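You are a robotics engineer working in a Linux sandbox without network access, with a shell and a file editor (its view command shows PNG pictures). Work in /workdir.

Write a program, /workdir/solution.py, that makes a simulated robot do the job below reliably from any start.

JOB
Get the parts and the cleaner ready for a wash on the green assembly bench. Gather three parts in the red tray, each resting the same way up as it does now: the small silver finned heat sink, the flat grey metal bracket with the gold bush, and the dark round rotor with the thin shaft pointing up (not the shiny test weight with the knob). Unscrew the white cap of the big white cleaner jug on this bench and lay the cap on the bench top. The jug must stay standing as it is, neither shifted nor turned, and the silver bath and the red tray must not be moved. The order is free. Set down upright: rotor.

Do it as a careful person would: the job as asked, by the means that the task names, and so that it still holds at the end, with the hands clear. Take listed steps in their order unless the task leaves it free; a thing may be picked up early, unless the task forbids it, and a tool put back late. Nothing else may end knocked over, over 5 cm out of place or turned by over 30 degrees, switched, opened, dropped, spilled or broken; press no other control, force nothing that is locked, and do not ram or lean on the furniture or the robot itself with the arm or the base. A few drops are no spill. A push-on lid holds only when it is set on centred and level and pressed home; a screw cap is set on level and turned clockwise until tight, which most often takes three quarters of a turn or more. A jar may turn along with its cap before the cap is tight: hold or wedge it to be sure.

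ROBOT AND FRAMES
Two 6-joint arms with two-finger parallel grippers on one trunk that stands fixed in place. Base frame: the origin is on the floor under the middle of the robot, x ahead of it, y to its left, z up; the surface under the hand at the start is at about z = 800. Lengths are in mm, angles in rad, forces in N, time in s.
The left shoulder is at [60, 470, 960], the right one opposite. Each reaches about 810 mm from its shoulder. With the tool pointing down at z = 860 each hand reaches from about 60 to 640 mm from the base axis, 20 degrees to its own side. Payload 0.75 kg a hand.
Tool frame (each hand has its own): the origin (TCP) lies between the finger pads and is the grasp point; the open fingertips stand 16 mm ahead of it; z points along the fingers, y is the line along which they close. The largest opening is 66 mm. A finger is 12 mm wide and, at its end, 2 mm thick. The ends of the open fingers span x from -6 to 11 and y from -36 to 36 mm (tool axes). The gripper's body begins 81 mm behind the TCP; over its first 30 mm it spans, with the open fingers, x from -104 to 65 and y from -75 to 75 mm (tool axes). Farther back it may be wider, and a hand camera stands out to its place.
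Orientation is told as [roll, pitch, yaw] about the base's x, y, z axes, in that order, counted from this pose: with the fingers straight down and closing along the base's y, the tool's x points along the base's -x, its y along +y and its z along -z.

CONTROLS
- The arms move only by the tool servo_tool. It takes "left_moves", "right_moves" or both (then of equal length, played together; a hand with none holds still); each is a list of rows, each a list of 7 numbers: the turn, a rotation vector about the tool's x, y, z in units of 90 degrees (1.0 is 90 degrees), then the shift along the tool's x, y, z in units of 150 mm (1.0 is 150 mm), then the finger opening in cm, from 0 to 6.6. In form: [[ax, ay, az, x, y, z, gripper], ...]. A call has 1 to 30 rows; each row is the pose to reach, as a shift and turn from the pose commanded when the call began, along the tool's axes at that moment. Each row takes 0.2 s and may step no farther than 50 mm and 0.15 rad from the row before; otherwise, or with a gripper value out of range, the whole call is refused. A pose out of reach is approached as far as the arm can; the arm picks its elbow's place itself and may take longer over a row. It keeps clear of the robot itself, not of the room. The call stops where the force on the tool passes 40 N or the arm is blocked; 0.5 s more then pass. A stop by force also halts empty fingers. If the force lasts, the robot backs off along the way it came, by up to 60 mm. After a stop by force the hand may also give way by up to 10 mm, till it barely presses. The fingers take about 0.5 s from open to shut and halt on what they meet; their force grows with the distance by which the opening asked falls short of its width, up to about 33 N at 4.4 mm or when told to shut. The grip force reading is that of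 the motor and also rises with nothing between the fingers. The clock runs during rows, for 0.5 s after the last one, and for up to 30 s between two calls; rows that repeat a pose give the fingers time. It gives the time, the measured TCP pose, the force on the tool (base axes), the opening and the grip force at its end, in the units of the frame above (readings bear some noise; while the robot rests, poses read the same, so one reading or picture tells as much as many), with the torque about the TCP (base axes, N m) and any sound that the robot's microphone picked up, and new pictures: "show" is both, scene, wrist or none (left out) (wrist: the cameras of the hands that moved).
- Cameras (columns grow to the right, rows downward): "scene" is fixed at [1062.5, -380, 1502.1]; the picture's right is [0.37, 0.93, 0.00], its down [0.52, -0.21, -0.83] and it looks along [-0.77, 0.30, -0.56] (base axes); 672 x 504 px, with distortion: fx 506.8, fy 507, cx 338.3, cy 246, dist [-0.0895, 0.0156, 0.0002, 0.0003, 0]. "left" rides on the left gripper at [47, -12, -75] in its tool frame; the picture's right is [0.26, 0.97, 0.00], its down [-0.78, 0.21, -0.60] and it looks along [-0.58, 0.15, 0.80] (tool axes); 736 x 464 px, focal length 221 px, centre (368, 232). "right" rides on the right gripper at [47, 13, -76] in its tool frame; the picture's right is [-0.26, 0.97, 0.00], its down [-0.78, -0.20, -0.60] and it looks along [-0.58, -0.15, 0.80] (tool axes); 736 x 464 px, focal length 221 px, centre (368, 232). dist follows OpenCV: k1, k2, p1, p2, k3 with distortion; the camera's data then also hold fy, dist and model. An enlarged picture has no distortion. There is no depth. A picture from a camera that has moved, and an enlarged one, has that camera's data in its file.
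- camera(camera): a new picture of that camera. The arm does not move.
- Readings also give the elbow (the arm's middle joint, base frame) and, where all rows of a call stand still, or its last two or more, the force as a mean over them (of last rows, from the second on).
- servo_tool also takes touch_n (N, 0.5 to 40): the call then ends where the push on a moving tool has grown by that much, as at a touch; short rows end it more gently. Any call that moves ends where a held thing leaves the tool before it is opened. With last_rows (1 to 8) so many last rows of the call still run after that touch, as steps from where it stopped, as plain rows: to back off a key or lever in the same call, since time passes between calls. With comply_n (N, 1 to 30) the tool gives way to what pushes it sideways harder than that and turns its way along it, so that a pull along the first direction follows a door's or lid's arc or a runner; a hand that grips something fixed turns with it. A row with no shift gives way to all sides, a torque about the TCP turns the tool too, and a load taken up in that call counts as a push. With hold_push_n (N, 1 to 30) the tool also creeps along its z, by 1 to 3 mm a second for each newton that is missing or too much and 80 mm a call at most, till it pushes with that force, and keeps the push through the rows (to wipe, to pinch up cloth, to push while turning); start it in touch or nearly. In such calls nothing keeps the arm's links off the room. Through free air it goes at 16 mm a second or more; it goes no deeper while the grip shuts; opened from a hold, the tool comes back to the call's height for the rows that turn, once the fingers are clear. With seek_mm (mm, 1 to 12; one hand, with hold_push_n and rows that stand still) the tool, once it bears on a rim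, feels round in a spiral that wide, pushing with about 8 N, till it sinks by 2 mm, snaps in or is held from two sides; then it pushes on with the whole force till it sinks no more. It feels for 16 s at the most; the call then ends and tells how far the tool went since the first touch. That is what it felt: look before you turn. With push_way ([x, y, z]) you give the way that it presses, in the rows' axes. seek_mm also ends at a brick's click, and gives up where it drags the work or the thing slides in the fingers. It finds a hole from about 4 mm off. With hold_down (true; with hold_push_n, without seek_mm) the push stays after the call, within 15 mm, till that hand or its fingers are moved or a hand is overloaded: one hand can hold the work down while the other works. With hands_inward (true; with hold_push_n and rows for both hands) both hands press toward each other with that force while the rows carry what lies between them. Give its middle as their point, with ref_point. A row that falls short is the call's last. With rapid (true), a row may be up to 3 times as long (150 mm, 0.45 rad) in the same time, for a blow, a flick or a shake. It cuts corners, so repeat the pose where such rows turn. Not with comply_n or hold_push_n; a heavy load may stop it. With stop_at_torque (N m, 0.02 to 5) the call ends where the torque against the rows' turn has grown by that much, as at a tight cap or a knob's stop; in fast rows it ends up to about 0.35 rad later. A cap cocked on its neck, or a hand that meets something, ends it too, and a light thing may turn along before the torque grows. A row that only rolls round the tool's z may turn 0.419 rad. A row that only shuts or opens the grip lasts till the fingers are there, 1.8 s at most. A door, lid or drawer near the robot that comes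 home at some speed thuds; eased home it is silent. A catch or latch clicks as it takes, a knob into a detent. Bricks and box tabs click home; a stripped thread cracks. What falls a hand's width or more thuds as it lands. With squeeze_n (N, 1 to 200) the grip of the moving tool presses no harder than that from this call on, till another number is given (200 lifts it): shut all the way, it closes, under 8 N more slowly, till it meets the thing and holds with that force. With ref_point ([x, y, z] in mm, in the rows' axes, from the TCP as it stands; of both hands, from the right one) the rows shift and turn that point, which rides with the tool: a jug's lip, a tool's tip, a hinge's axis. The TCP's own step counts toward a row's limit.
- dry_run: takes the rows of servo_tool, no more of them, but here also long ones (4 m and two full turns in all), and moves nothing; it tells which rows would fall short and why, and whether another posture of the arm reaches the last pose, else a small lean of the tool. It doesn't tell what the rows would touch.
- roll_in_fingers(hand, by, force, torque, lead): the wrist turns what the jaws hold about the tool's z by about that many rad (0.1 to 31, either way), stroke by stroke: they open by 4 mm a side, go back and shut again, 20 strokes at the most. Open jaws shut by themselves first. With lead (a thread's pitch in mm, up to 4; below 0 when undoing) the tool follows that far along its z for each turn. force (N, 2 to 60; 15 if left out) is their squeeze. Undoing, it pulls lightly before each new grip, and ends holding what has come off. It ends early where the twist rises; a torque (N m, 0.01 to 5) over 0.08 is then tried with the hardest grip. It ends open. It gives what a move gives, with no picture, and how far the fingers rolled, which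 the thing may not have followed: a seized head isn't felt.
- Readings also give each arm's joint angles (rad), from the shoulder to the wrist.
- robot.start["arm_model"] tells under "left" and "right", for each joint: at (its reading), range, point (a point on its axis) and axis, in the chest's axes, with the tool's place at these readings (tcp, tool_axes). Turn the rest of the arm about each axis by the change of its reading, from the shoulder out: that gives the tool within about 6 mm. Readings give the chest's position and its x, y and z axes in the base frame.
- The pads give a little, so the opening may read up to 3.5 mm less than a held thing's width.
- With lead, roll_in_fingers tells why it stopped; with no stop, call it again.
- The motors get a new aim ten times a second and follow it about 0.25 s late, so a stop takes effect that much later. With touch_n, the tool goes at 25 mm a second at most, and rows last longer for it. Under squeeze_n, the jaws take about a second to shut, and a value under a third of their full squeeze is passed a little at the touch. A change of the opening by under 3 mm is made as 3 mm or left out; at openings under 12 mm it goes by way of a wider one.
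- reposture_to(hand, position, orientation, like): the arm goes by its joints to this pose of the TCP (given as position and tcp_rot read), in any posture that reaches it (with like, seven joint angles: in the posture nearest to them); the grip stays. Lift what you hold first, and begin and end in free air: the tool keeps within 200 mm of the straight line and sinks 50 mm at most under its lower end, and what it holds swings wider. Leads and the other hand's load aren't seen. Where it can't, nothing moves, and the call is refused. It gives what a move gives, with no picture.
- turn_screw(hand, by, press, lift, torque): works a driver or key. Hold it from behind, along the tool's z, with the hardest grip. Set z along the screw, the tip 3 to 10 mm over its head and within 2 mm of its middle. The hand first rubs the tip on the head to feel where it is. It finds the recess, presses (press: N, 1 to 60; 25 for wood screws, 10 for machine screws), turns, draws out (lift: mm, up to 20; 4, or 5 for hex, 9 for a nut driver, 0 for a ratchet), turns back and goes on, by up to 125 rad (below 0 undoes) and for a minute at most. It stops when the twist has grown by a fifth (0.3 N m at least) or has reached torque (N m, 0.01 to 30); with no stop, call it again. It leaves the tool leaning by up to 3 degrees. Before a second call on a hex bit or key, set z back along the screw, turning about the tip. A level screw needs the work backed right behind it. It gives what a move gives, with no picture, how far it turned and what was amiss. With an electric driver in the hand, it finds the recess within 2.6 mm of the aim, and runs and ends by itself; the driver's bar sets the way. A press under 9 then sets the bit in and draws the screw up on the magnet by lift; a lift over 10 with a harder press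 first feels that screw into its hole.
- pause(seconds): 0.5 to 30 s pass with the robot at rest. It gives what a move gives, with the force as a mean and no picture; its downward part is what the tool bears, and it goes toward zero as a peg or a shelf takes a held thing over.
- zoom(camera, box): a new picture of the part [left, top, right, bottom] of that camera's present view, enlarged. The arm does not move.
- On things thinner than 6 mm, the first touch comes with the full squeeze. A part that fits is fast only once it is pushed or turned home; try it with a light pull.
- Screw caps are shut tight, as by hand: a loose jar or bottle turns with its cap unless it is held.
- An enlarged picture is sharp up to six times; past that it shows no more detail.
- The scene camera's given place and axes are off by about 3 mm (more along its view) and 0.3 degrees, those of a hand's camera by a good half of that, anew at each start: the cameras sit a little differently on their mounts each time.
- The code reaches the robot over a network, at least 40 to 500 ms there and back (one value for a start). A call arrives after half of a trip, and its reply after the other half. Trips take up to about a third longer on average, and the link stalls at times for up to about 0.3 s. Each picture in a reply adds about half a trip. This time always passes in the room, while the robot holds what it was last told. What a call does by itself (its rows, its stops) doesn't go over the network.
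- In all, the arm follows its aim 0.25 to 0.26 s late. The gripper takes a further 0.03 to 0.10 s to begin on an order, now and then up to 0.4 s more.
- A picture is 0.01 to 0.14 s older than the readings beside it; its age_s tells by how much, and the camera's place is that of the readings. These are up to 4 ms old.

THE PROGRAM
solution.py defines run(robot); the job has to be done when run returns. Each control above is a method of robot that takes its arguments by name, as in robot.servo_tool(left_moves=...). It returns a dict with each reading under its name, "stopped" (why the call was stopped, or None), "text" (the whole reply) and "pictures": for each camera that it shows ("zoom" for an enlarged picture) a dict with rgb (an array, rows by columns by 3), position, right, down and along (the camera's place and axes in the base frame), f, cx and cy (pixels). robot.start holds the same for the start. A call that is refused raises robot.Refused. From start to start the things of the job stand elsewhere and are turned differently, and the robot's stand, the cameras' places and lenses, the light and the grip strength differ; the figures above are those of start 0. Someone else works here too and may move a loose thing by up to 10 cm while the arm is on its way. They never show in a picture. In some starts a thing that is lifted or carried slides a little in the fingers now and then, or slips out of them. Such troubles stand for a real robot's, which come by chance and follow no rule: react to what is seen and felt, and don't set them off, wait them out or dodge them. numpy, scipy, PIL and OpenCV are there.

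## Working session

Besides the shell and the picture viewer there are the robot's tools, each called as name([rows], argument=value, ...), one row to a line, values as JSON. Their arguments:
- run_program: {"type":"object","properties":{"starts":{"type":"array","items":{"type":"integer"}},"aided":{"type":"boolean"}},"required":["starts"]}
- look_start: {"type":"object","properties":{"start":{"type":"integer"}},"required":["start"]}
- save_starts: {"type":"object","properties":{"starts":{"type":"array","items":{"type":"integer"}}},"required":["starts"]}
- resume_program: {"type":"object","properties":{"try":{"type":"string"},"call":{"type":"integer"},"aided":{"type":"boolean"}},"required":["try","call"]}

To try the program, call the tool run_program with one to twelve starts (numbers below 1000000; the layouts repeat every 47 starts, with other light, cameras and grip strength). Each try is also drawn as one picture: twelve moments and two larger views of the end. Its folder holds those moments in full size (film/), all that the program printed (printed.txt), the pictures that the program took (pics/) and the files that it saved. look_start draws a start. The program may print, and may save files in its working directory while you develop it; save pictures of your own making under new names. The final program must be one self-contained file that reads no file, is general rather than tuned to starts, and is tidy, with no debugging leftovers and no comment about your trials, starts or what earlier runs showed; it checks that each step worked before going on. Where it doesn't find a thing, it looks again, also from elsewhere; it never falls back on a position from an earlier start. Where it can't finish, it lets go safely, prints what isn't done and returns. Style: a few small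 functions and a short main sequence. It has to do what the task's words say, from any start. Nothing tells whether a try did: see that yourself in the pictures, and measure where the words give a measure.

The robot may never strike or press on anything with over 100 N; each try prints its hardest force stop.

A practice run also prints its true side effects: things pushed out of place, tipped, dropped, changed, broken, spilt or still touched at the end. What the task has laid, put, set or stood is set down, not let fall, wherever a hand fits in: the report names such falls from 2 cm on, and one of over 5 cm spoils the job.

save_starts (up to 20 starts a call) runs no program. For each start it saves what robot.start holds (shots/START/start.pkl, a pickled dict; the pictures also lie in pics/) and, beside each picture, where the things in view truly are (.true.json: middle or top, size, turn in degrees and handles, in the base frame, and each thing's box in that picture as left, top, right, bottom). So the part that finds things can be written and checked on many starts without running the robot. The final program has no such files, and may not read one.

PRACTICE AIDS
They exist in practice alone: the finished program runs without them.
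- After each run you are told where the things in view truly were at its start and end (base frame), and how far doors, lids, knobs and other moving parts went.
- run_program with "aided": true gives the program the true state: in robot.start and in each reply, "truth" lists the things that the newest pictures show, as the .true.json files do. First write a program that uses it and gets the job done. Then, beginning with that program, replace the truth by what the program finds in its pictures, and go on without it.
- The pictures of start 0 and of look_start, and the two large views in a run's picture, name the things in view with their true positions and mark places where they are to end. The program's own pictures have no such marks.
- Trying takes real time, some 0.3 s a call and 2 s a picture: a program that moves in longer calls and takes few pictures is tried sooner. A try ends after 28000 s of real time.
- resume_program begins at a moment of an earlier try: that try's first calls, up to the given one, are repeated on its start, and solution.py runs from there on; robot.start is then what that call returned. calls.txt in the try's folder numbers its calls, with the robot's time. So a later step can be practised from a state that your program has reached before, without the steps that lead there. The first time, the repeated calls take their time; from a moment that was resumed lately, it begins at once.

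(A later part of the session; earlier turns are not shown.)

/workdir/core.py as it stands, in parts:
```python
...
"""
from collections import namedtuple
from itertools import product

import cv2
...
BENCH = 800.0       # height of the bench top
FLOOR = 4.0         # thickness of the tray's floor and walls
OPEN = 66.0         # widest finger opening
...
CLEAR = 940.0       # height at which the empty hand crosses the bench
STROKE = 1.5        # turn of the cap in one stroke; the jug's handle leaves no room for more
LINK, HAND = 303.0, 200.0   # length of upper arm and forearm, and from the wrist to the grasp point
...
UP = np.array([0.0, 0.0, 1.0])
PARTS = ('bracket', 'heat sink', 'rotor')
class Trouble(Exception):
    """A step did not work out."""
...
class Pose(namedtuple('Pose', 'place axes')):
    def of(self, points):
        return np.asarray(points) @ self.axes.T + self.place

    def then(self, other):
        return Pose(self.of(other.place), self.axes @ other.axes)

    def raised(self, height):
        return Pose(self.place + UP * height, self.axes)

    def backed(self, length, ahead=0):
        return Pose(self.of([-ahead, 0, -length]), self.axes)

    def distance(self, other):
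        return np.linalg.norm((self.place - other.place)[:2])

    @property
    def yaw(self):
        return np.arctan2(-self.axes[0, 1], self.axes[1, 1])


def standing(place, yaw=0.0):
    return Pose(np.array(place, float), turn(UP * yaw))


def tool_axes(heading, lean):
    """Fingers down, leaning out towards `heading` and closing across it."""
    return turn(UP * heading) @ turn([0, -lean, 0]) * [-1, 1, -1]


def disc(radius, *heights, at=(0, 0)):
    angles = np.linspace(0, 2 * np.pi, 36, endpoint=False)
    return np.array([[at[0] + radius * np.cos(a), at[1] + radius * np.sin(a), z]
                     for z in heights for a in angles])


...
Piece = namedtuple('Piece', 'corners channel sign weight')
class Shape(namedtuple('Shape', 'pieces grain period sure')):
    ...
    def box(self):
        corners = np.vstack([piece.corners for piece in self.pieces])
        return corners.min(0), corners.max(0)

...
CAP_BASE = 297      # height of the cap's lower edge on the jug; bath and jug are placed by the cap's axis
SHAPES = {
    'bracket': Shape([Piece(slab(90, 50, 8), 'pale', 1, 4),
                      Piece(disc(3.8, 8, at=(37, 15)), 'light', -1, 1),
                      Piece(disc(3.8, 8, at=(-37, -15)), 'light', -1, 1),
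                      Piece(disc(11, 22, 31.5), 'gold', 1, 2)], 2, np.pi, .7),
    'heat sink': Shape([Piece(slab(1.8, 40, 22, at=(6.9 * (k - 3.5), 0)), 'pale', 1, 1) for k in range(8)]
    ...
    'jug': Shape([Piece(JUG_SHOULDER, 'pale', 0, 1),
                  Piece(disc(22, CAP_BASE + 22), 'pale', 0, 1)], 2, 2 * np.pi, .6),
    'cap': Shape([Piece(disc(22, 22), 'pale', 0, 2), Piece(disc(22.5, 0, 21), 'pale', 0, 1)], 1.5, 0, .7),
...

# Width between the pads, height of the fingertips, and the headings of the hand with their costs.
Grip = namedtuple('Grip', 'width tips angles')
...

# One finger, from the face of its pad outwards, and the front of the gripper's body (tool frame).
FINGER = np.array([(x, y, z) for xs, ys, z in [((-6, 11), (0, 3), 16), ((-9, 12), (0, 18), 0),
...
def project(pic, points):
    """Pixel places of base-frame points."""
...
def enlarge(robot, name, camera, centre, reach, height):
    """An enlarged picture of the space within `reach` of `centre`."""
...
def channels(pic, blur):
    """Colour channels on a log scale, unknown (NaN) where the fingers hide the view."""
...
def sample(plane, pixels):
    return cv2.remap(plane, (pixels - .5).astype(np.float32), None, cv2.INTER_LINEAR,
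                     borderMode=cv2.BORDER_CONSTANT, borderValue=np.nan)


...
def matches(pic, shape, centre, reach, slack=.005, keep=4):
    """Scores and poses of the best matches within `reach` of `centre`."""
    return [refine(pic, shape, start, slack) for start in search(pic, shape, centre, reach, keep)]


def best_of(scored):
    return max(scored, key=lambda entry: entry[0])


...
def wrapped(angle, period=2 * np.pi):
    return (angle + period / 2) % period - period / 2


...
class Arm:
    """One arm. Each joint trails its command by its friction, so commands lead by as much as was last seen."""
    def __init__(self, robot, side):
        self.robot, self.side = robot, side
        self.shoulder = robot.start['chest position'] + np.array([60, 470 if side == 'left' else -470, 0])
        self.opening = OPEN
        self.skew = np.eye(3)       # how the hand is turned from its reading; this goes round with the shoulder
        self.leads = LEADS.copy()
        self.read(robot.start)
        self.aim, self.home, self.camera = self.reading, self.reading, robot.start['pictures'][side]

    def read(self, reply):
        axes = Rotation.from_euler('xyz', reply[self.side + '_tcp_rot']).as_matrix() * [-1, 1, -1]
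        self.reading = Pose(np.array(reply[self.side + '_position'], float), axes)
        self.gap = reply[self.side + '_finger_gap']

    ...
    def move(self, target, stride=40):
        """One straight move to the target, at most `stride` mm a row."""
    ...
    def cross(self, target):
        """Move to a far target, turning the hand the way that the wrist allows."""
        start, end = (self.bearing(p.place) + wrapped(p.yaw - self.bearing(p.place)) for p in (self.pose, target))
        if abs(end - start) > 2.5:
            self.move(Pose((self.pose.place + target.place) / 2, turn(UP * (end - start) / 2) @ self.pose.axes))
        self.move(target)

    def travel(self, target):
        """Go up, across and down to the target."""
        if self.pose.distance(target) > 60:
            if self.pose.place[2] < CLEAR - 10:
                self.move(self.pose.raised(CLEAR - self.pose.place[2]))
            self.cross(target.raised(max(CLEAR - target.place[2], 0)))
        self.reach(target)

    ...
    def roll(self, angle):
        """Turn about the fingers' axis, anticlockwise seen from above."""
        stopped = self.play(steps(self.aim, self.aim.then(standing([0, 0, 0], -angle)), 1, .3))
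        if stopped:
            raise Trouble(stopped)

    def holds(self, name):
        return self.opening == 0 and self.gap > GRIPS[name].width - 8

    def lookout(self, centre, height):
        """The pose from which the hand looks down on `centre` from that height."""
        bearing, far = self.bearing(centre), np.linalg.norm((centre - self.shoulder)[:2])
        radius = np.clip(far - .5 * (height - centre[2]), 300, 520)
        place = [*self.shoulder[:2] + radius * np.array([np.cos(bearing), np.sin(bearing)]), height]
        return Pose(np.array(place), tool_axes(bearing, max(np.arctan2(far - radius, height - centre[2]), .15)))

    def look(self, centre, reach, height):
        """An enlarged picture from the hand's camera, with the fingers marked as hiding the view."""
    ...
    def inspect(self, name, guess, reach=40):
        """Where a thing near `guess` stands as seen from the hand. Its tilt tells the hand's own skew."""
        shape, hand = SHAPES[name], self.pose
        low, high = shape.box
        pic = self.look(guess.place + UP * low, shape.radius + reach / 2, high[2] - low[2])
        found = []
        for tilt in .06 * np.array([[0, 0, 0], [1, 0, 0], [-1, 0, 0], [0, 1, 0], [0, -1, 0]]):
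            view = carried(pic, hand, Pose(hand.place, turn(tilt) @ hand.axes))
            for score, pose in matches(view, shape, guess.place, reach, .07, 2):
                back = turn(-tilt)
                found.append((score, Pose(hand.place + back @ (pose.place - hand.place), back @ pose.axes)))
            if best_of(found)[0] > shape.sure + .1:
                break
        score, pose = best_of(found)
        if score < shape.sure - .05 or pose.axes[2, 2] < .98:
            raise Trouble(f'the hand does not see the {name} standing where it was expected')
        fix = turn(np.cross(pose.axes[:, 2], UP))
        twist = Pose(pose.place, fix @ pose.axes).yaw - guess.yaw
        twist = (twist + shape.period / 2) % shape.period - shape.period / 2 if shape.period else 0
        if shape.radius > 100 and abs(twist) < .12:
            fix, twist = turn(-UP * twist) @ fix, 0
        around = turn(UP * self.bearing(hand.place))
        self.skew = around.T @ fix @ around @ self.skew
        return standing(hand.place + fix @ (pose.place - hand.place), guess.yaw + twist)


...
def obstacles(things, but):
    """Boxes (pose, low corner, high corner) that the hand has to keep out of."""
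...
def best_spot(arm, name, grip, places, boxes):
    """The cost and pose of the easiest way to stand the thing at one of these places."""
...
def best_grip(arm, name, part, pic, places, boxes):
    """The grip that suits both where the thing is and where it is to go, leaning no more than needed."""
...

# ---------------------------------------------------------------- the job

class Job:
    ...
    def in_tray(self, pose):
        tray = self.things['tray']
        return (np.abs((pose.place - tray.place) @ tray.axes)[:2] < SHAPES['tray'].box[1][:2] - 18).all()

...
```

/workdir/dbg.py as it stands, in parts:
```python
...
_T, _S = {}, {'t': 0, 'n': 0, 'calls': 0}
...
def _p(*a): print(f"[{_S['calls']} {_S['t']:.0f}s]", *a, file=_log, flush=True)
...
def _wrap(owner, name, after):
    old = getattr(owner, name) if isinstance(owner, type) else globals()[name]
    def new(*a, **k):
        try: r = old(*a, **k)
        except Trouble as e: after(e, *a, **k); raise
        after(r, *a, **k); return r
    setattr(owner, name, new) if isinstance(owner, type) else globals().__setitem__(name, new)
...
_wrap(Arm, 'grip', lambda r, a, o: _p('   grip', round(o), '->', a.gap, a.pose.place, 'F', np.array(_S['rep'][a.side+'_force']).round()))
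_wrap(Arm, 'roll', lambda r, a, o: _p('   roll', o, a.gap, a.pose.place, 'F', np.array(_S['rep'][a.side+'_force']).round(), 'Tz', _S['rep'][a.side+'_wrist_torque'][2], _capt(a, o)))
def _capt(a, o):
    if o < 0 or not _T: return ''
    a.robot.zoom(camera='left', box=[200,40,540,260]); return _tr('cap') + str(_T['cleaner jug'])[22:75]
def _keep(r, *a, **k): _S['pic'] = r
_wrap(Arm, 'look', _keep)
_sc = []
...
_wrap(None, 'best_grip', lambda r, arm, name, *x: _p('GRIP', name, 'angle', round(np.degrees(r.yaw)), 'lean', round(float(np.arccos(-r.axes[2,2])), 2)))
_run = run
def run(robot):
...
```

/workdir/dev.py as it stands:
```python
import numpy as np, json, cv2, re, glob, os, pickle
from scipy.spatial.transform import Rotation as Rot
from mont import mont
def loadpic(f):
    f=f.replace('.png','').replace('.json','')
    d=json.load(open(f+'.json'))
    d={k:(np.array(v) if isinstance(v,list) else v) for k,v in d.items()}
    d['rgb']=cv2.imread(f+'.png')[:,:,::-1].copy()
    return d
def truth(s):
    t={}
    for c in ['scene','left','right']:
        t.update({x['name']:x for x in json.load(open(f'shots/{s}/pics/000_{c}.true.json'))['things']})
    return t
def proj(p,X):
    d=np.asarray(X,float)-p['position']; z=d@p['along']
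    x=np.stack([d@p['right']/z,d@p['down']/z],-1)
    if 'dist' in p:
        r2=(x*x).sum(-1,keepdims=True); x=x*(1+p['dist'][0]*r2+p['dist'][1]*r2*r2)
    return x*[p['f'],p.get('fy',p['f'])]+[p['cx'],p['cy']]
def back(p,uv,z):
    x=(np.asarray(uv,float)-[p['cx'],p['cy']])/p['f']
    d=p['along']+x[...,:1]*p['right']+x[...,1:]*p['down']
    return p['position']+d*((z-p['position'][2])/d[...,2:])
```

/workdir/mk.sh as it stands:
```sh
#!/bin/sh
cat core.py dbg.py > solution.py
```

```bash
cd /workdir; cat runs/017_start0/log.txt | sed -e 's/  */ /g'
```

```text
turn 1 [ 302. 170.9 1117.5] F [3.5, -4.9, -0.8] Tz 0.0 g 43.7 [([304.0, 168.0, 1109.0], 86.0, 0), ([349.0, 168.0, 997.0], 0.0, 0)] None
turn 2 [ 301.5 171.3 1118.1] F [7.3, -9.4, 4.2] Tz -0.05 g 43.1 [([304.0, 168.0, 1110.0], 171.0, 0), ([349.0, 168.0, 997.0], 0.0, 0)] None
turn 3 [ 301.6 171.3 1118.7] F [3.0, -5.1, 0.0] Tz -0.12 g 43.7 [([304.0, 169.0, 1111.0], -104.0, 0), ([349.0, 168.0, 997.0], 0.0, 0)] None
stopped in row 4 (left hand): the force on the tool passed its limit at 40 N (the readings are from after the stop); the commanded pose is now the measured one
lift [ 300.5 172.7 1119.4] F [6.4, -8.8, 12.0] Tz -0.01 g 43.7 [([303.0, 170.0, 1111.0], -105.0, 0), ([348.0, 170.0, 997.0], -1.0, 0)] stopped in row 4 (left hand): the force on the tool passed its limit at 40 N (the readings are from after the stop); the commanded pose is now the measured one
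back [ 300.1 172.9 1119.1] F [11.6, -13.7, 10.7] Tz -0.02 g 43.4 [] None
turn 4 [ 300.7 173.6 1121. ] F [3.2, -4.2, 0.2] Tz -0.01 g 44.0 [([303.0, 170.0, 1112.0], -19.0, 0), ([348.0, 170.0, 997.0], -1.0, 0)] None
lift [ 300.8 173.4 1121.7] F [-14.3, 16.7, -25.1] Tz 0.01 g 43.7 [([303.0, 170.0, 1112.0], -19.0, 0), ([348.0, 170.0, 997.0], -1.0, 0)] None
back [ 300.7 173.8 1121.4] F [12.9, -16.5, 11.7] Tz 0.06 g 44.0 [] None
turn 5 [ 299.9 173.4 1122.7] F [2.7, -5.0, -0.6] Tz -0.02 g 43.4 [([303.0, 171.0, 1113.0], 66.0, 0), ([348.0, 170.0, 997.0], -1.0, 0)] None
stopped in row 4 (left hand): the force on the tool passed its limit at 40 N (the readings are from after the stop); the commanded pose is now the measured one
lift [ 300.2 172.3 1123.6] F [-0.7, -0.3, 2.9] Tz 0.02 g 43.1 [([302.0, 170.0, 1113.0], 66.0, 0), ([347.0, 169.0, 997.0], -1.0, 0)] stopped in row 4 (left hand): the force on the tool passed its limit at 40 N (the readings are from after the stop); the commanded pose is now the measured one
back [ 300.1 172.9 1122.9] F [12.8, -16.4, 11.9] Tz 0.05 g 43.4 [] None
turn 6 [ 300.2 173.7 1124.5] F [6.0, -8.1, 3.2] Tz -0.08 g 44.3 [([302.0, 170.0, 1114.0], 151.0, 0), ([347.0, 169.0, 997.0], -1.0, 0)] None
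stopped in row 3 (left hand): the force on the tool passed its limit at 40 N (the readings are from after the stop); the commanded pose is now the measured one
lift [ 300.5 172.6 1125.3] F [6.1, -9.5, 13.7] Tz 0.04 g 44.0 [([302.0, 170.0, 1114.0], 151.0, 0), ([347.0, 169.0, 997.0], -1.0, 0)] stopped in row 3 (left hand): the force on the tool passed its limit at 40 N (the readings are from after the stop); the commanded pose is now the measured one
back [ 299.9 173.2 1124.5] F [13.9, -17.0, 13.5] Tz 0.06 g 44.3 [] None
turn 7 [ 298.7 173.1 1126.9] F [10.8, -12.0, 8.3] Tz -0.08 g 43.7 [([302.0, 170.0, 1115.0], -124.0, 4), ([347.0, 169.0, 997.0], -1.0, 0)] None
lift [ 298.9 173.3 1143.1] F [-6.8, 7.9, -11.8] Tz 0.04 g 43.4 [([302.0, 170.0, 1132.0], -124.0, 5), ([347.0, 169.0, 997.0], -1.0, 0)] None
```

```bash
cd /workdir; python ov.py v/a.png 2 780 013_start3:13 013_start3:14 015_start0:20 015_start0:21; cat t9.py | head -60
```

```text
from dev import *; from see import *; from t8 import draw
g=dict(bl=266,bw=170,bx=41,by=4,il=220,iw=125,ix=41,iy=4,sz=258,sb=15,tl=135,tw=60,tz=282,tb=6)
def mk(g):
    at=(45,0)
    return [Piece(slab(g['bl'],g['bw'],180,at=(g['bx'],g['by'])),'pale',0,1),Piece(slab(g['il'],g['iw'],180,at=(g['ix'],g['iy'])),'pale',-1,1),
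     Piece(slab(170,110,g['sz'],at=at,bevel=g['sb']),'pale',0,1),Piece(slab(g['tl'],g['tw'],g['tz'],at=at,bevel=g['tb']),'pale',0,1),Piece(disc(22.5,297,319),'pale',0,1)]
own={'b':0,'i':1,'s':2,'t':3}
D=[]
for s in range(34):
    p=loadpic(f'shots/{s}/pics/000_scene'); t=truth(s)['cleaner jug cap']['centre']
    q=search(p,Shape(mk(g),2,0),np.array([*t[:2],800.]),14,1)[0]
    D.append([p,channels(p,.3),q])
for it in range(3):
    for d in D: d[2],sc=refine(d[0],Shape(mk(g),1.5,6.28),d[2],.004)
    for k in g:
        best=[]
        for dv in ([-6,-4,-2,0,2,4,6] if it<1 else [-2,-1,0,1,2]):
            h=dict(g); h[k]+=dv; sh=Shape([mk(h)[own[k[0]]]],1,1)
            best.append((np.mean([np.nanmean(list(edges(p,pl,sh,q,np.array([-.3,.3])))[3]) for p,pl,q in D]),h[k]))
        g[k]=max(best)[1]
    print(g)
for i,pc in enumerate(mk(g)):
    for ch in ['pale','light','colour']:
        print(i,ch,[round(np.mean([np.nanmean(list(edges(p,pl,Shape([pc._replace(channel=ch,sign=sg)],1,1),q,np.array([0.])))[3]) for p,pl,q in D]),2) for sg in (1,0)],end=' ')
    print()
ims=[]
for s in [0,1,5,9,26,32]:
    p,_,q=D[s]; u=project(p,q.of([40,0,230])); k=3
    M=np.array([[k,0,300-k*u[0]],[0,k,300-k*u[1]]]); im=cv2.warpAffine(p['rgb'][:,:,::-1],M+[[0,0,k/2-.5],[0,0,k/2-.5]],(600,600),flags=cv2.INTER_CUBIC)
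    for pc in mk(g):
        P,N=outline(pc.corners,project(p,q.of(pc.corners)),2)
        for v in project(p,q.of(P)): cv2.circle(im,tuple(int(a) for a in M@[*v,1]),1,(255,0,255),-1)
    ims.append(im)
mont(ims,3,'v/a.png')
```

View /workdir/v/a.png

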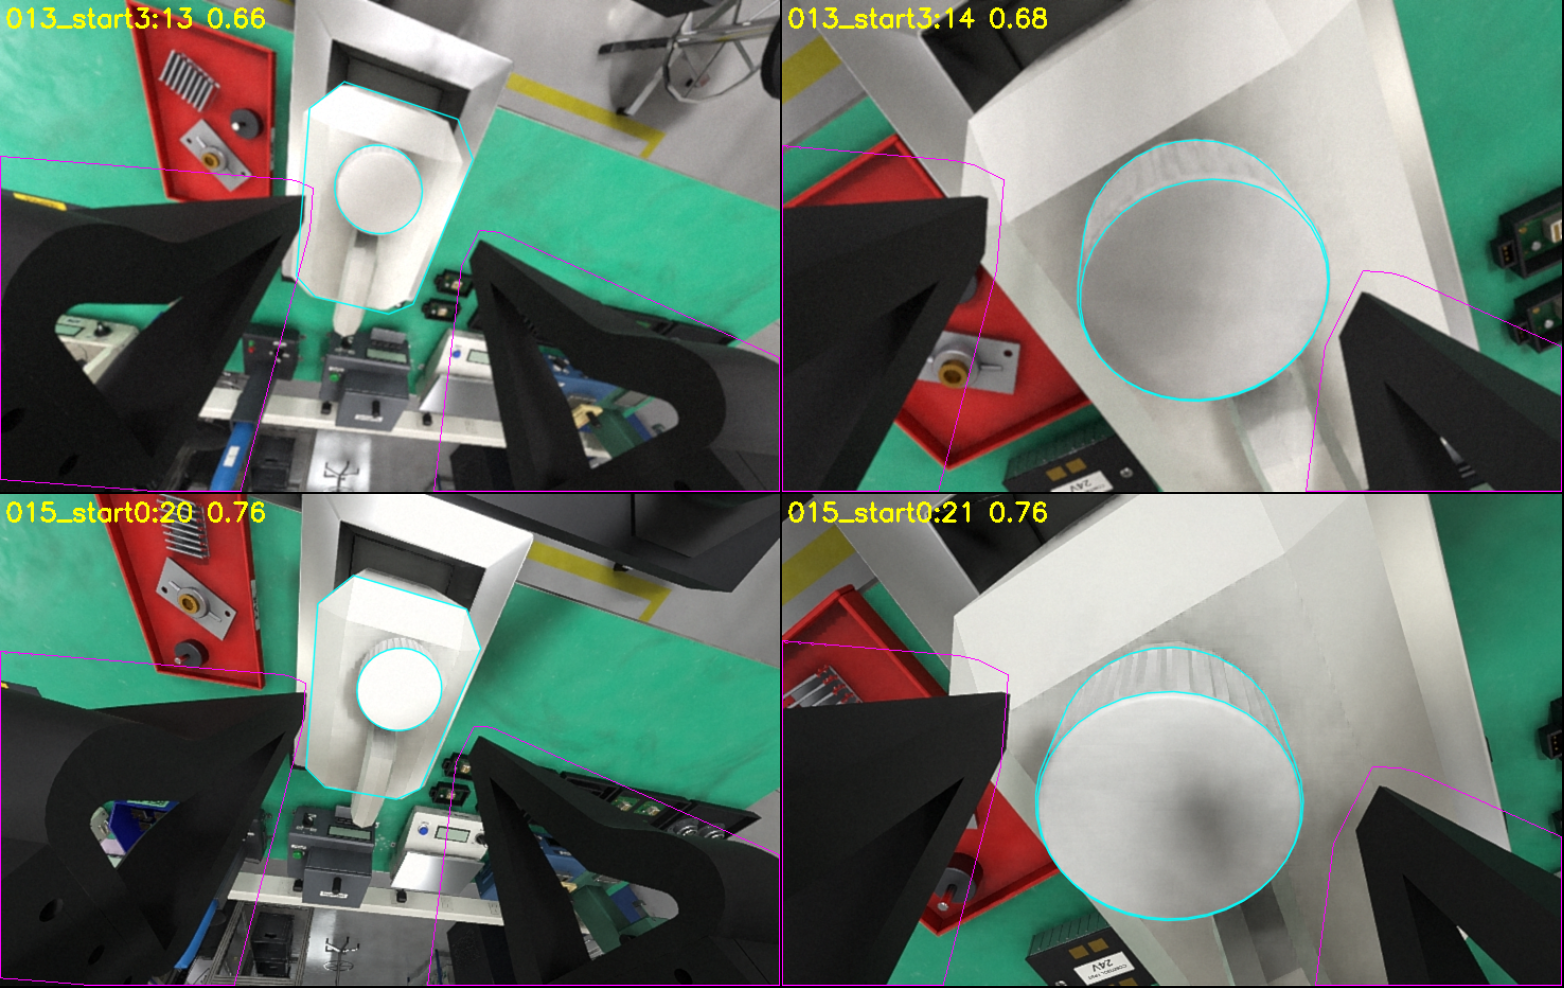

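```bash
cd /workdir; python - <<'E'
s=open('core.py').read()
a=s.index("# ---------------------------------------------------------------- the job")
s=s[:a]+'''def carry_height(name, start, end, things):
    """How high a thing has to be lifted to pass over those near its way."""
    way = np.linspace(start.place, end.place, 40)
    tops = [pose.place[2] + SHAPES[other].box[1][2] for other, pose in things.items() if other in PARTS and other != name
            and np.linalg.norm((way - pose.place)[:, :2], axis=1).min() < SHAPES[name].radius + SHAPES[other].radius + 25]
    return max(tops + [BENCH + 24]) + 18 - BENCH


# ---------------------------------------------------------------- the job

class Job:
    def __init__(self, robot):
        self.robot = robot
        self.left, self.right = Arm(robot, 'left'), Arm(robot, 'right')
        self.things = {}                # where each thing was last seen
        self.pictures = {}              # the picture that it was found in
        self.doubts = []                # places where a closer look did not show the thing
        self.done = set()
        self.strokes = 0                # how many the cap has had
        self.cap_off = False
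        self.scene_shift = np.zeros(3)  # from the scene camera's figures to the right hand's

    # ------------------------------------------------------------ looking

    def scene(self, centre, reach, height):
        pic = enlarge(self.robot, 'scene', self.robot.start['pictures']['scene'], centre, reach, height)
        return {**pic, 'position': pic['position'] + self.scene_shift}

    def scene_views(self, arm, shape):
        """Pictures of the bench within the arm's reach: whole, then piece by piece."""
        middle = arm.cells.mean(0)
        yield self.scene(middle, 400, shape.box[1][2]), middle, 390
        for cell in arm.cells:
            yield self.scene(cell, 220 + shape.radius, shape.box[1][2]), cell, 220

    def hand_views(self, arm, shape):
        """The same from the hand, and then from the scene camera with the arm standing elsewhere."""
        for cell in arm.cells:
            arm.travel(arm.lookout(cell, 1190))
            yield arm.look(cell, 220 + shape.radius, shape.box[1][2]), cell, 220
        yield from self.scene_views(arm, shape)

    def find(self, arm, name):
        shape, found = SHAPES[name], []
        for views in (self.scene_views, self.hand_views):
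            for pic, centre, reach in views(arm, shape):
                for score, pose in matches(pic, shape, centre, reach):
                    score -= .15 * sum(other == name and pose.distance(place) < 25 for other, place in self.doubts)
                    found.append((score, pose, pic))
                if best_of(found)[0] > shape.sure:
                    break
            score, pose, pic = best_of(found)
            if score > shape.sure - .17:
                self.things[name], self.pictures[name] = standing([*pose.place[:2], BENCH], pose.yaw), pic
                return self.things[name]
        raise Trouble(f'the {name} was not found')

    def measure(self, arm, name, guess):
        try:
            self.things[name] = arm.inspect(name, guess)
        except Trouble:
            self.doubts.append((name, guess))
            raise
        return self.things[name]

    def survey(self):
        """Measure the tray from the hand, and see which parts stand in it."""
        arm, guess = self.right, self.find(self.right, 'tray')
        arm.travel(arm.lookout(guess.place, 1060))
        self.scene_shift = self.scene_shift + (self.measure(arm, 'tray', guess).place - guess.place) * [1, 1, 0]
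        self.done.add('survey')
        for name in self.done.intersection(PARTS):
            self.done.remove(name)
            with suppress(Trouble):
                self.confirm(name, arm.inspect(name, self.things[name]))

    def confirm(self, name, pose):
        """Count the part as done if it stands on the tray's floor."""
        tray, low_high = self.things['tray'], SHAPES[name].box
        corners = (pose.of(np.vstack([piece.corners for piece in SHAPES[name].pieces])) - tray.place) @ tray.axes
        if (np.abs(corners[:, :2]) < SHAPES['tray'].box[1][:2] + 5).all() and pose.place[2] < tray.place[2] + 18:
            self.done.add(name)
        return name in self.done

    def tray_has_moved(self):
        """See if someone has moved the tray; what stands in it goes along."""
        old, shape = self.things['tray'], SHAPES['tray']
        score, new = best_of(matches(self.scene(old.place, 280, 22), shape, old.place, 130))
        twist = wrapped(new.yaw - old.yaw, np.pi)
        if score < shape.sure or (new.distance(old) < 12 and abs(twist) < .1):
            return False
        new = standing([*new.place[:2], old.place[2]], old.yaw + twist)
        for name in self.done.intersection(PARTS) | {'tray'}:
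            self.things[name] = new.then(old.inverse).then(self.things[name])
        return True

    def tray_places(self):
        return self.things['tray'].of(list(product(range(-80, 81, 10), range(-40, 41, 10), [FLOOR])))

    def bare_places(self, arm, jug):
        """Places on the arm's side of the bath with nothing but green bench round them."""
        centre = np.array([jug.place[0] + 50, jug.place[1] + 280, BENCH])
        pic = arm.look(centre, 200, 0)
        grid = np.dstack(np.meshgrid(np.arange(-180, 181, 10), np.arange(-180, 181, 10), 0)) + centre
        green = sample(channels(pic, 1)['red'], project(pic, grid)) < -.15
        room = 10 * cv2.distanceTransform(np.pad(green, 1).astype(np.uint8), cv2.DIST_L2, 5)[1:-1, 1:-1]
        if room.max() < 45:
            raise Trouble('there is no free place for the cap')
        return grid[room >= min(room.max() - 10, 70)]

    # ------------------------------------------------------------ handling

    def hover(self, arm, name):
        """Bring the hand over a part and measure it from there; returns the grip to use."""
        for _ in range(3):
            guess = self.things[name]
            grip = best_grip(arm, name, guess, self.pictures[name], self.tray_places(), obstacles(self.things, name))
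            arm.travel(guess.then(grip).backed(70, 20))
            part = self.measure(arm, name, guess)
            if part.distance(guess) < 20 and np.cos(part.yaw - guess.yaw) > .97:
                break
        return grip

    def take(self, arm, name, grip):
        """Look once more from close by, put the fingers round the thing and shut them."""
        arm.reach(self.things[name].then(grip).backed(30), 3, 25)
        target = self.measure(arm, name, self.things[name]).then(grip)
        if arm.reach(target.raised(5), 2.5, 10) > 5:
            raise Trouble(f'the fingers do not get round the {name}')
        arm.grip(GRIPS[name].ready)
        arm.move(target)
        arm.shut_on(name)

    def set_down(self, arm, name, spot, grip):
        """Lower the thing onto the spot, let go, and see that it stands there."""
        target = spot.then(grip)
        arm.reach(target.raised(30), 3, 25)
        arm.move(target.raised(-1), 8)
        arm.grip(min(arm.gap + 14, OPEN))
        arm.move(target.raised(55), 20)
        arm.grip(OPEN)
        arm.move(target.backed(70, 20))
        return self.measure(arm, name, spot)

    def gather(self, name):
        """Bring one part into the tray."""
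        arm = self.right
        arm.travel(arm.home)
        for other in set(PARTS) - self.done - {name}:
            with suppress(Trouble):
                self.find(arm, other)
        self.find(arm, name)
        self.tray_has_moved()
        grip = self.hover(arm, name)
        if self.confirm(name, self.things[name]):
            return
        self.take(arm, name, grip)
        part = self.things[name]
        for _ in range(3):
            _, spot = best_spot(arm, name, grip, self.tray_places(), obstacles(self.things, name))
            height = carry_height(name, arm.pose, spot, self.things)
            arm.move(arm.pose.raised(part.then(grip).place[2] + height - arm.pose.place[2]), 15)
            arm.cross(spot.then(grip).raised(height - FLOOR))
            if not self.tray_has_moved():
                break
        if not self.confirm(name, self.set_down(arm, name, spot, grip)):
            raise Trouble(f'the {name} is not in the tray')

    def unscrew(self, arm):
        """Turn the gripped cap stroke by stroke, till it follows a light pull."""
        while self.strokes < 2 * STROKES:
            arm.shut_on('cap')
            arm.roll(STROKE)
            self.strokes += 1
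            if self.strokes >= STROKES:
                start = arm.pose
                with suppress(Trouble):
                    arm.move(start.raised(10), 4)
                if arm.holds('cap') and arm.pose.place[2] > start.place[2] + 5:
                    return
                arm.move(start, 5)
            arm.grip(58)
            arm.roll(-STROKE)
        raise Trouble('the cap does not come off')

    def uncap(self):
        """Take the cap off the jug and lay it on the bench."""
        arm, grip = self.left, Pose(UP * 19, tool_axes(0, 0))
        arm.travel(arm.home)
        if self.cap_off:
            guess = self.find(arm, 'cap')
            arm.travel(arm.lookout(guess.place, 1160))
            cap = self.measure(arm, 'cap', guess)
        else:
            guess = self.find(arm, 'bath')
            arm.travel(guess.raised(CAP_BASE).then(grip).backed(65))
            jug = arm.inspect('jug', guess)
            places = self.bare_places(arm, jug)
            cap = standing(jug.place + UP * CAP_BASE, jug.yaw - STROKE / 2)
            arm.reach(cap.then(grip).backed(30), 3, 25)
            arm.reach(cap.then(grip).backed(8), 2, 12)
            if arm.reach(arm.inspect('cap', cap).then(grip), 1.2, 12) > 4:
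                raise Trouble('the fingers do not get round the cap')
            self.unscrew(arm)
            arm.move(arm.pose.raised(40), 15)
            self.cap_off = True
            _, spot = best_spot(arm, 'cap', grip, places, obstacles(self.things, 'cap'))
            arm.cross(spot.then(grip).raised(arm.pose.place[2] - spot.then(grip).place[2]))
            cap = self.set_down(arm, 'cap', spot, grip)
        if abs(cap.place[2] - BENCH) > 20:
            raise Trouble('the cap does not lie on the bench')
        self.done.add('cap')
        arm.travel(arm.home)

    def attempt(self, step, *names):
        """Try a step. If it fails, put down what a hand still carries and draw the hand back."""
        try:
            step(*names)
        except (Trouble, self.robot.Refused) as trouble:
            print(f'{step.__name__}:', trouble)
            arm = self.left if step == self.uncap else self.right
            with suppress(Trouble):
                if arm.opening == 0 and arm.gap > 20 and (arm is self.right or self.cap_off):
                    arm.move(arm.pose.raised(BENCH + 19 - arm.pose.place[2]), 10)
            arm.grip(min(arm.gap + 14, OPEN))
            with suppress(Trouble):
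                arm.move(arm.pose.raised(55), 20)
                arm.grip(OPEN)
                arm.travel(arm.home)


def run(robot):
    job = Job(robot)
    for _ in range(3):
        if 'cap' not in job.done:
            job.attempt(job.uncap)
    for _ in range(6):
        job.attempt(job.survey)
        missing = [name for name in PARTS if name not in job.done]
        if not missing:
            break
        for name in missing * ('survey' in job.done):
            job.attempt(job.gather, name)
    job.attempt(job.right.travel, job.right.home)
    for name in (*PARTS, 'cap'):
        if name not in job.done:
            print(f'Not done: the {name} is not known to be in its place.')
'''
s=s.replace("from collections import namedtuple\n","from collections import namedtuple\nfrom contextlib import suppress\n")
s=s.replace("STROKE = 1.5 ","STROKES = 7         # strokes after which the cap is tried with a pull\nSTROKE = 1.5 ")
s=s.replace("""    def distance(self, other):""","""    @property
    def inverse(self):
        return Pose(-self.place @ self.axes, self.axes.T)

    def distance(self, other):""")
s=s.replace("""        self.opening = OPEN
        self.skew""","""        self.cells = np.array([[self.shoulder[0] + x, self.shoulder[1] / 2 + y, BENCH]
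                               for x in (280, 620) for y in (-170, 170)])   # the bench in its reach, in four pieces
        self.opening = OPEN
        self.skew""")
s=s.replace("""        return self.opening == 0 and self.gap > GRIPS[name].width - 8
""","""        return self.opening == 0 and GRIPS[name].width - 8 < self.gap < GRIPS[name].ready - 2

    def shut_on(self, name):
        self.grip(0)
        if not self.holds(name):
            raise Trouble(f'the fingers missed the {name}')
""")
a=s.index("# Width between the pads"); b=s.index("# One finger,")
s=s[:a]+'''# Width between the pads, opening before they shut, height of the fingertips, and the hand's headings with their costs.
Grip = namedtuple('Grip', 'width ready tips angles')
ANY_WAY = [(angle, 0) for angle in np.arange(24) * np.pi / 12]
GRIPS = {
    'bracket': Grip(36, 44, 7, [(a + b, abs(a)) for a in np.linspace(-.75, .75, 7) for b in (0, np.pi)]),
    'heat sink': Grip(40, 60, 3, [(0, 0), (np.pi, 0), (np.pi / 2, 2), (-np.pi / 2, 2)]),
    'rotor': Grip(37, 56, 3, ANY_WAY),
    'cap': Grip(45, 58, 3, ANY_WAY),
}

'''+s[b:]
s=s.replace("""                  Piece(disc(22, CAP_BASE + 22), 'pale', 0, 1)], 2, 2 * np.pi, .6),""","""                  Piece(disc(22, CAP_BASE + 22), 'pale', 0, 1),
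                  Piece(disc(22.5, CAP_BASE, CAP_BASE + 21), 'pale', 0, .5)], 2, 2 * np.pi, .6),""")
s=s.replace("if score < shape.sure - .05 or pose.axes[2, 2] < .98:","if score < shape.sure - .17 or pose.axes[2, 2] < .98:")
s=s.replace("twist = (twist + shape.period / 2) % shape.period - shape.period / 2 if shape.period else 0","twist = wrapped(twist, shape.period) if shape.period else 0")
s=s.replace("tray, low_high = self.things['tray'], SHAPES[name].box","tray = self.things['tray']")
open('core.py','w').write(s)
d=open('dbg.py').read()
d=d.replace("_wrap(Arm, 'roll', lambda r, a, o: _p('   roll', o, a.gap, a.pose.place, 'F', np.array(_S['rep'][a.side+'_force']).round(), 'Tz', _S['rep'][a.side+'_wrist_torque'][2], _capt(a, o)))",
"_wrap(Arm, 'roll', lambda r, a, o: _p('   roll', o, a.gap, a.pose.place, 'F', np.array(_S['rep'][a.side+'_force']).round(), 'Tz', _S['rep'][a.side+'_wrist_torque'][2]))")
a=d.index("def _capt"); b=d.index("def _keep")
d=d[:a]+d[b:]
d=d.replace("_run = run","""_wrap(Job, 'tray_has_moved', lambda r, j: (_p('TRAY', list(_sc), r), _sc.clear()))
_wrap(None, 'carry_height', lambda r, *a: _p('CARRY', round(r)))
_print = print
def print(*a, **k):
    _print(*a, **k)
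    if 'file' not in k: _p('SAYS', *a)
_run = run""")
open('dbg.py','w').write(d)
E
./mk.sh; python -c "
import core" ; python ov.py v/a.png 2 600 013_start3:13 015_start0:20
```

```text
(no output)
```

run_program(starts=[3,7,9,16], aided=true)

```text
start 3: the program ran to its end; ended at 220 s after 147 calls; force stops 0; side effects: none; picture: runs/018_start3/film.png
truly, at the start (base frame, mm): heat sink middle [401.0, -349.0, 811.0], turned -156.0 degrees; tray middle [478.0, 27.0, 811.0], turned 180.0 degrees; bracket middle [559.0, -241.0, 811.0], turned -22.0 degrees; magnet rotor middle [615.0, -116.0, 825.0], turned 161.0 degrees; cleaner jug middle [449.0, 261.0, 997.0], turned 0.0 degrees; assembly bench top top [704.0, 450.0, 800.0], turned -90.0 degrees; cleaner jug cap middle [404.0, 261.0, 1108.0], turned 0.0 degrees; ultrasonic bath middle [445.0, 265.0, 890.0], turned 0.0 degrees
truly, at the end (base frame, mm): heat sink middle [528.0, 65.0, 815.0], turned -45.0 degrees; tray middle [474.0, 74.0, 811.0], turned -171.0 degrees; bracket middle [427.0, 54.0, 815.0], turned 31.0 degrees; magnet rotor middle [395.0, 107.0, 829.0], turned -155.0 degrees; cleaner jug middle [449.0, 262.0, 997.0], turned 0.0 degrees; assembly bench top top [704.0, 450.0, 800.0], turned -90.0 degrees; ultrasonic bath middle [445.0, 265.0, 890.0], turned 0.0 degrees
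truly, parts that move: ultrasonic bath timer knob turns from 0 (shut) to 270 (open) degrees: 0 at the start, 0 to 0 on the way, 0 at the end; ultrasonic bath power button slides from 0 (shut) to 2 (open) mm: -0 at the start, -0 to -0 on the way, -0 at the end; control unit screw slides from 0 (shut) to 6 (open) mm: 0 at the start, 0 to 6 on the way, 0 at the end; control unit lid turns from 0 (shut) to 110 (open) degrees: -0 at the start, -0 to -0 on the way, -0 at the end; bracket bush slides from 0 (shut) to 8 (open) mm: 0 at the start, 0 to 0 on the way, 0 at the end; connector pin row slides from 0 (shut) to 6 (open) mm: 0 at the start, 0 to 0 on the way, 0 at the end; ioniser power switch turns from 0 (shut) to 90 (open) degrees: 0 at the start, 0 to 0 on the way, 0 at the end; control unit lid turns from 0 (shut) to 110 (open) degrees: -0 at the start, -0 to -0 on the way, -0 at the end

start 7: the program ran to its end; ended at 348 s after 315 calls; force stops 0; side effects: lot rotor tipped; picture: runs/018_start7/film.png
truly, at the start (base frame, mm): heat sink middle [523.0, -164.0, 811.0], turned -77.0 degrees; tray middle [455.0, 62.0, 811.0], turned 81.0 degrees; bracket middle [557.0, -311.0, 811.0], turned -115.0 degrees; magnet rotor middle [731.0, -336.0, 825.0], turned -173.0 degrees; cleaner jug middle [499.0, 294.0, 997.0], turned 0.0 degrees; assembly bench top top [754.0, 400.0, 800.0], turned -90.0 degrees; cleaner jug cap middle [454.0, 294.0, 1108.0], turned 0.0 degrees; ultrasonic bath middle [495.0, 298.0, 890.0], turned 0.0 degrees; bracket bush middle [557.0, -311.0, 823.0], slid to 0.0 (shut 0.0, open 8.0)
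truly, at the end (base frame, mm): heat sink middle [450.0, 117.0, 815.0], turned -107.0 degrees; tray middle [455.0, 62.0, 811.0], turned 81.0 degrees; bracket middle [452.0, 21.0, 815.0], turned -137.0 degrees; magnet rotor middle [670.0, -242.0, 818.0], turned 176.0 degrees; cleaner jug middle [498.0, 294.0, 997.0], turned 0.0 degrees; assembly bench top top [754.0, 400.0, 800.0], turned -90.0 degrees; cleaner jug cap middle [455.0, 526.0, 811.0], turned -144.0 degrees; ultrasonic bath middle [495.0, 298.0, 890.0], turned 0.0 degrees
truly, parts that move: bracket bush slides from 0 (shut) to 8 (open) mm: 0 at the start, 0 to 0 on the way, 0 at the end; ultrasonic bath timer knob turns from 0 (shut) to 270 (open) degrees: 0 at the start, 0 to 0 on the way, 0 at the end; ultrasonic bath power button slides from 0 (shut) to 2 (open) mm: -0 at the start, -0 to -0 on the way, -0 at the end; control unit screw slides from 0 (shut) to 6 (open) mm: 0 at the start, 0 to 6 on the way, 6 at the end; control unit lid turns from 0 (shut) to 110 (open) degrees: -0 at the start, -0 to -0 on the way, -0 at the end; connector pin row slides from 0 (shut) to 6 (open) mm: 0 at the start, 0 to 0 on the way, 0 at the end; ioniser power switch turns from 0 (shut) to 90 (open) degrees: 0 at the start, 0 to 0 on the way, 0 at the end; control unit lid turns from 0 (shut) to 110 (open) degrees: -0 at the start, -0 to -0 on the way, -0 at the end
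gather: stopped in row 6 (right hand): the held thing left the tool; the commanded pose is now the measured one
gather: the hand does not see the rotor standing where it was expected
gather: the rotor was not found
gather: the rotor was not found
gather: the rotor was not found
gather: the rotor was not found
Not done: the rotor is not known to be in its place.

start 9: the program ran to its end; ended at 367 s after 258 calls; force stops 1, the hardest at 40 N; side effects: none; picture: runs/018_start9/film.png
truly, at the start (base frame, mm): heat sink middle [578.0, -320.0, 811.0], turned 88.0 degrees; tray middle [507.0, 18.0, 811.0], turned -140.0 degrees; bracket middle [667.0, -349.0, 811.0], turned 53.0 degrees; magnet rotor middle [737.0, -191.0, 825.0], turned 38.0 degrees; cleaner jug middle [499.0, 288.0, 997.0], turned 0.0 degrees; assembly bench top top [754.0, 500.0, 800.0], turned -90.0 degrees; cleaner jug cap middle [454.0, 288.0, 1108.0], turned 0.0 degrees; ultrasonic bath middle [495.0, 292.0, 890.0], turned 0.0 degrees
truly, at the end (base frame, mm): heat sink middle [566.0, 27.0, 815.0], turned 28.0 degrees; tray middle [507.0, 18.0, 811.0], turned -140.0 degrees; bracket middle [483.0, 6.0, 815.0], turned 59.0 degrees; magnet rotor middle [482.0, -67.0, 829.0], turned 110.0 degrees; cleaner jug middle [499.0, 289.0, 997.0], turned 0.0 degrees; assembly bench top top [754.0, 500.0, 800.0], turned -90.0 degrees; cleaner jug cap middle [452.0, 526.0, 811.0], turned -147.0 degrees; ultrasonic bath middle [495.0, 292.0, 890.0], turned 0.0 degrees
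truly, parts that move: ultrasonic bath timer knob turns from 0 (shut) to 270 (open) degrees: 0 at the start, 0 to 0 on the way, 0 at the end; ultrasonic bath power button slides from 0 (shut) to 2 (open) mm: -0 at the start, -0 to -0 on the way, -0 at the end; control unit screw slides from 0 (shut) to 6 (open) mm: 0 at the start, 0 to 6 on the way, 6 at the end; control unit lid turns from 0 (shut) to 110 (open) degrees: -0 at the start, -0 to -0 on the way, -0 at the end; control unit lid turns from 0 (shut) to 110 (open) degrees: -0 at the start, -0 to -0 on the way, -0 at the end; control unit lid turns from 0 (shut) to 110 (open) degrees: -0 at the start, -0 to -0 on the way, -0 at the end; bracket bush slides from 0 (shut) to 8 (open) mm: 0 at the start, 0 to 0 on the way, 0 at the end; connector pin row slides from 0 (shut) to 6 (open) mm: 0 at the start, 0 to 0 on the way, 0 at the end
gather: stopped in row 2 (right hand): the force on the tool passed its limit at 40 N (the readings are from after the stop); the commanded pose is now the measured one
gather: the hand does not see the rotor standing where it was expected

start 16: the program ran to its end; ended at 375 s after 324 calls; force stops 0; side effects: none; picture: runs/018_start16/film.png
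truly, at the start (base frame, mm): heat sink middle [381.0, -295.0, 811.0], turned -144.0 degrees; tray middle [454.0, 36.0, 811.0], turned -148.0 degrees; bracket middle [519.0, -276.0, 811.0], turned -95.0 degrees; magnet rotor middle [711.0, -137.0, 825.0], turned 14.0 degrees; cleaner jug middle [449.0, 341.0, 997.0], turned 0.0 degrees; assembly bench top top [704.0, 550.0, 800.0], turned -90.0 degrees; cleaner jug cap middle [404.0, 341.0, 1108.0], turned 0.0 degrees; ultrasonic bath middle [445.0, 345.0, 890.0], turned 0.0 degrees; bracket bush middle [519.0, -276.0, 823.0], slid to 0.0 (shut 0.0, open 8.0)
truly, at the end (base frame, mm): heat sink middle [390.0, 38.0, 815.0], turned -58.0 degrees; tray middle [454.0, 36.0, 811.0], turned -148.0 degrees; bracket middle [432.0, -1.0, 815.0], turned -147.0 degrees; magnet rotor middle [711.0, -137.0, 825.0], turned 14.0 degrees; cleaner jug middle [449.0, 342.0, 997.0], turned 0.0 degrees; assembly bench top top [704.0, 550.0, 800.0], turned -90.0 degrees; ultrasonic bath middle [445.0, 345.0, 890.0], turned 0.0 degrees; cleaner jug cap middle [416.0, 583.0, 811.0], turned -160.0 degrees
truly, parts that move: bracket bush slides from 0 (shut) to 8 (open) mm: 0 at the start, 0 to 0 on the way, 0 at the end; control unit lid turns from 0 (shut) to 110 (open) degrees: -0 at the start, -0 to -0 on the way, -0 at the end; control unit screw slides from 0 (shut) to 6 (open) mm: 6 at the start, 6 to 6 on the way, 6 at the end; control unit lid turns from 0 (shut) to 110 (open) degrees: -0 at the start, -0 to -0 on the way, -0 at the end; control unit lid turns from 0 (shut) to 110 (open) degrees: -0 at the start, -0 to -0 on the way, -0 at the end; connector pin row slides from 0 (shut) to 6 (open) mm: 0 at the start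, 0 to 0 on the way, 0 at the end; ioniser power switch turns from 0 (shut) to 90 (open) degrees: 0 at the start, 0 to 0 on the way, 0 at the end; ultrasonic bath timer knob turns from 0 (shut) to 270 (open) degrees: 0 at the start, 0 to 0 on the way, 0 at the end
gather: the rotor was not found
gather: the rotor was not found
gather: the rotor was not found
gather: the rotor was not found
gather: the rotor was not found
gather: the rotor was not found
Not done: the rotor is not known to be in its place.
```

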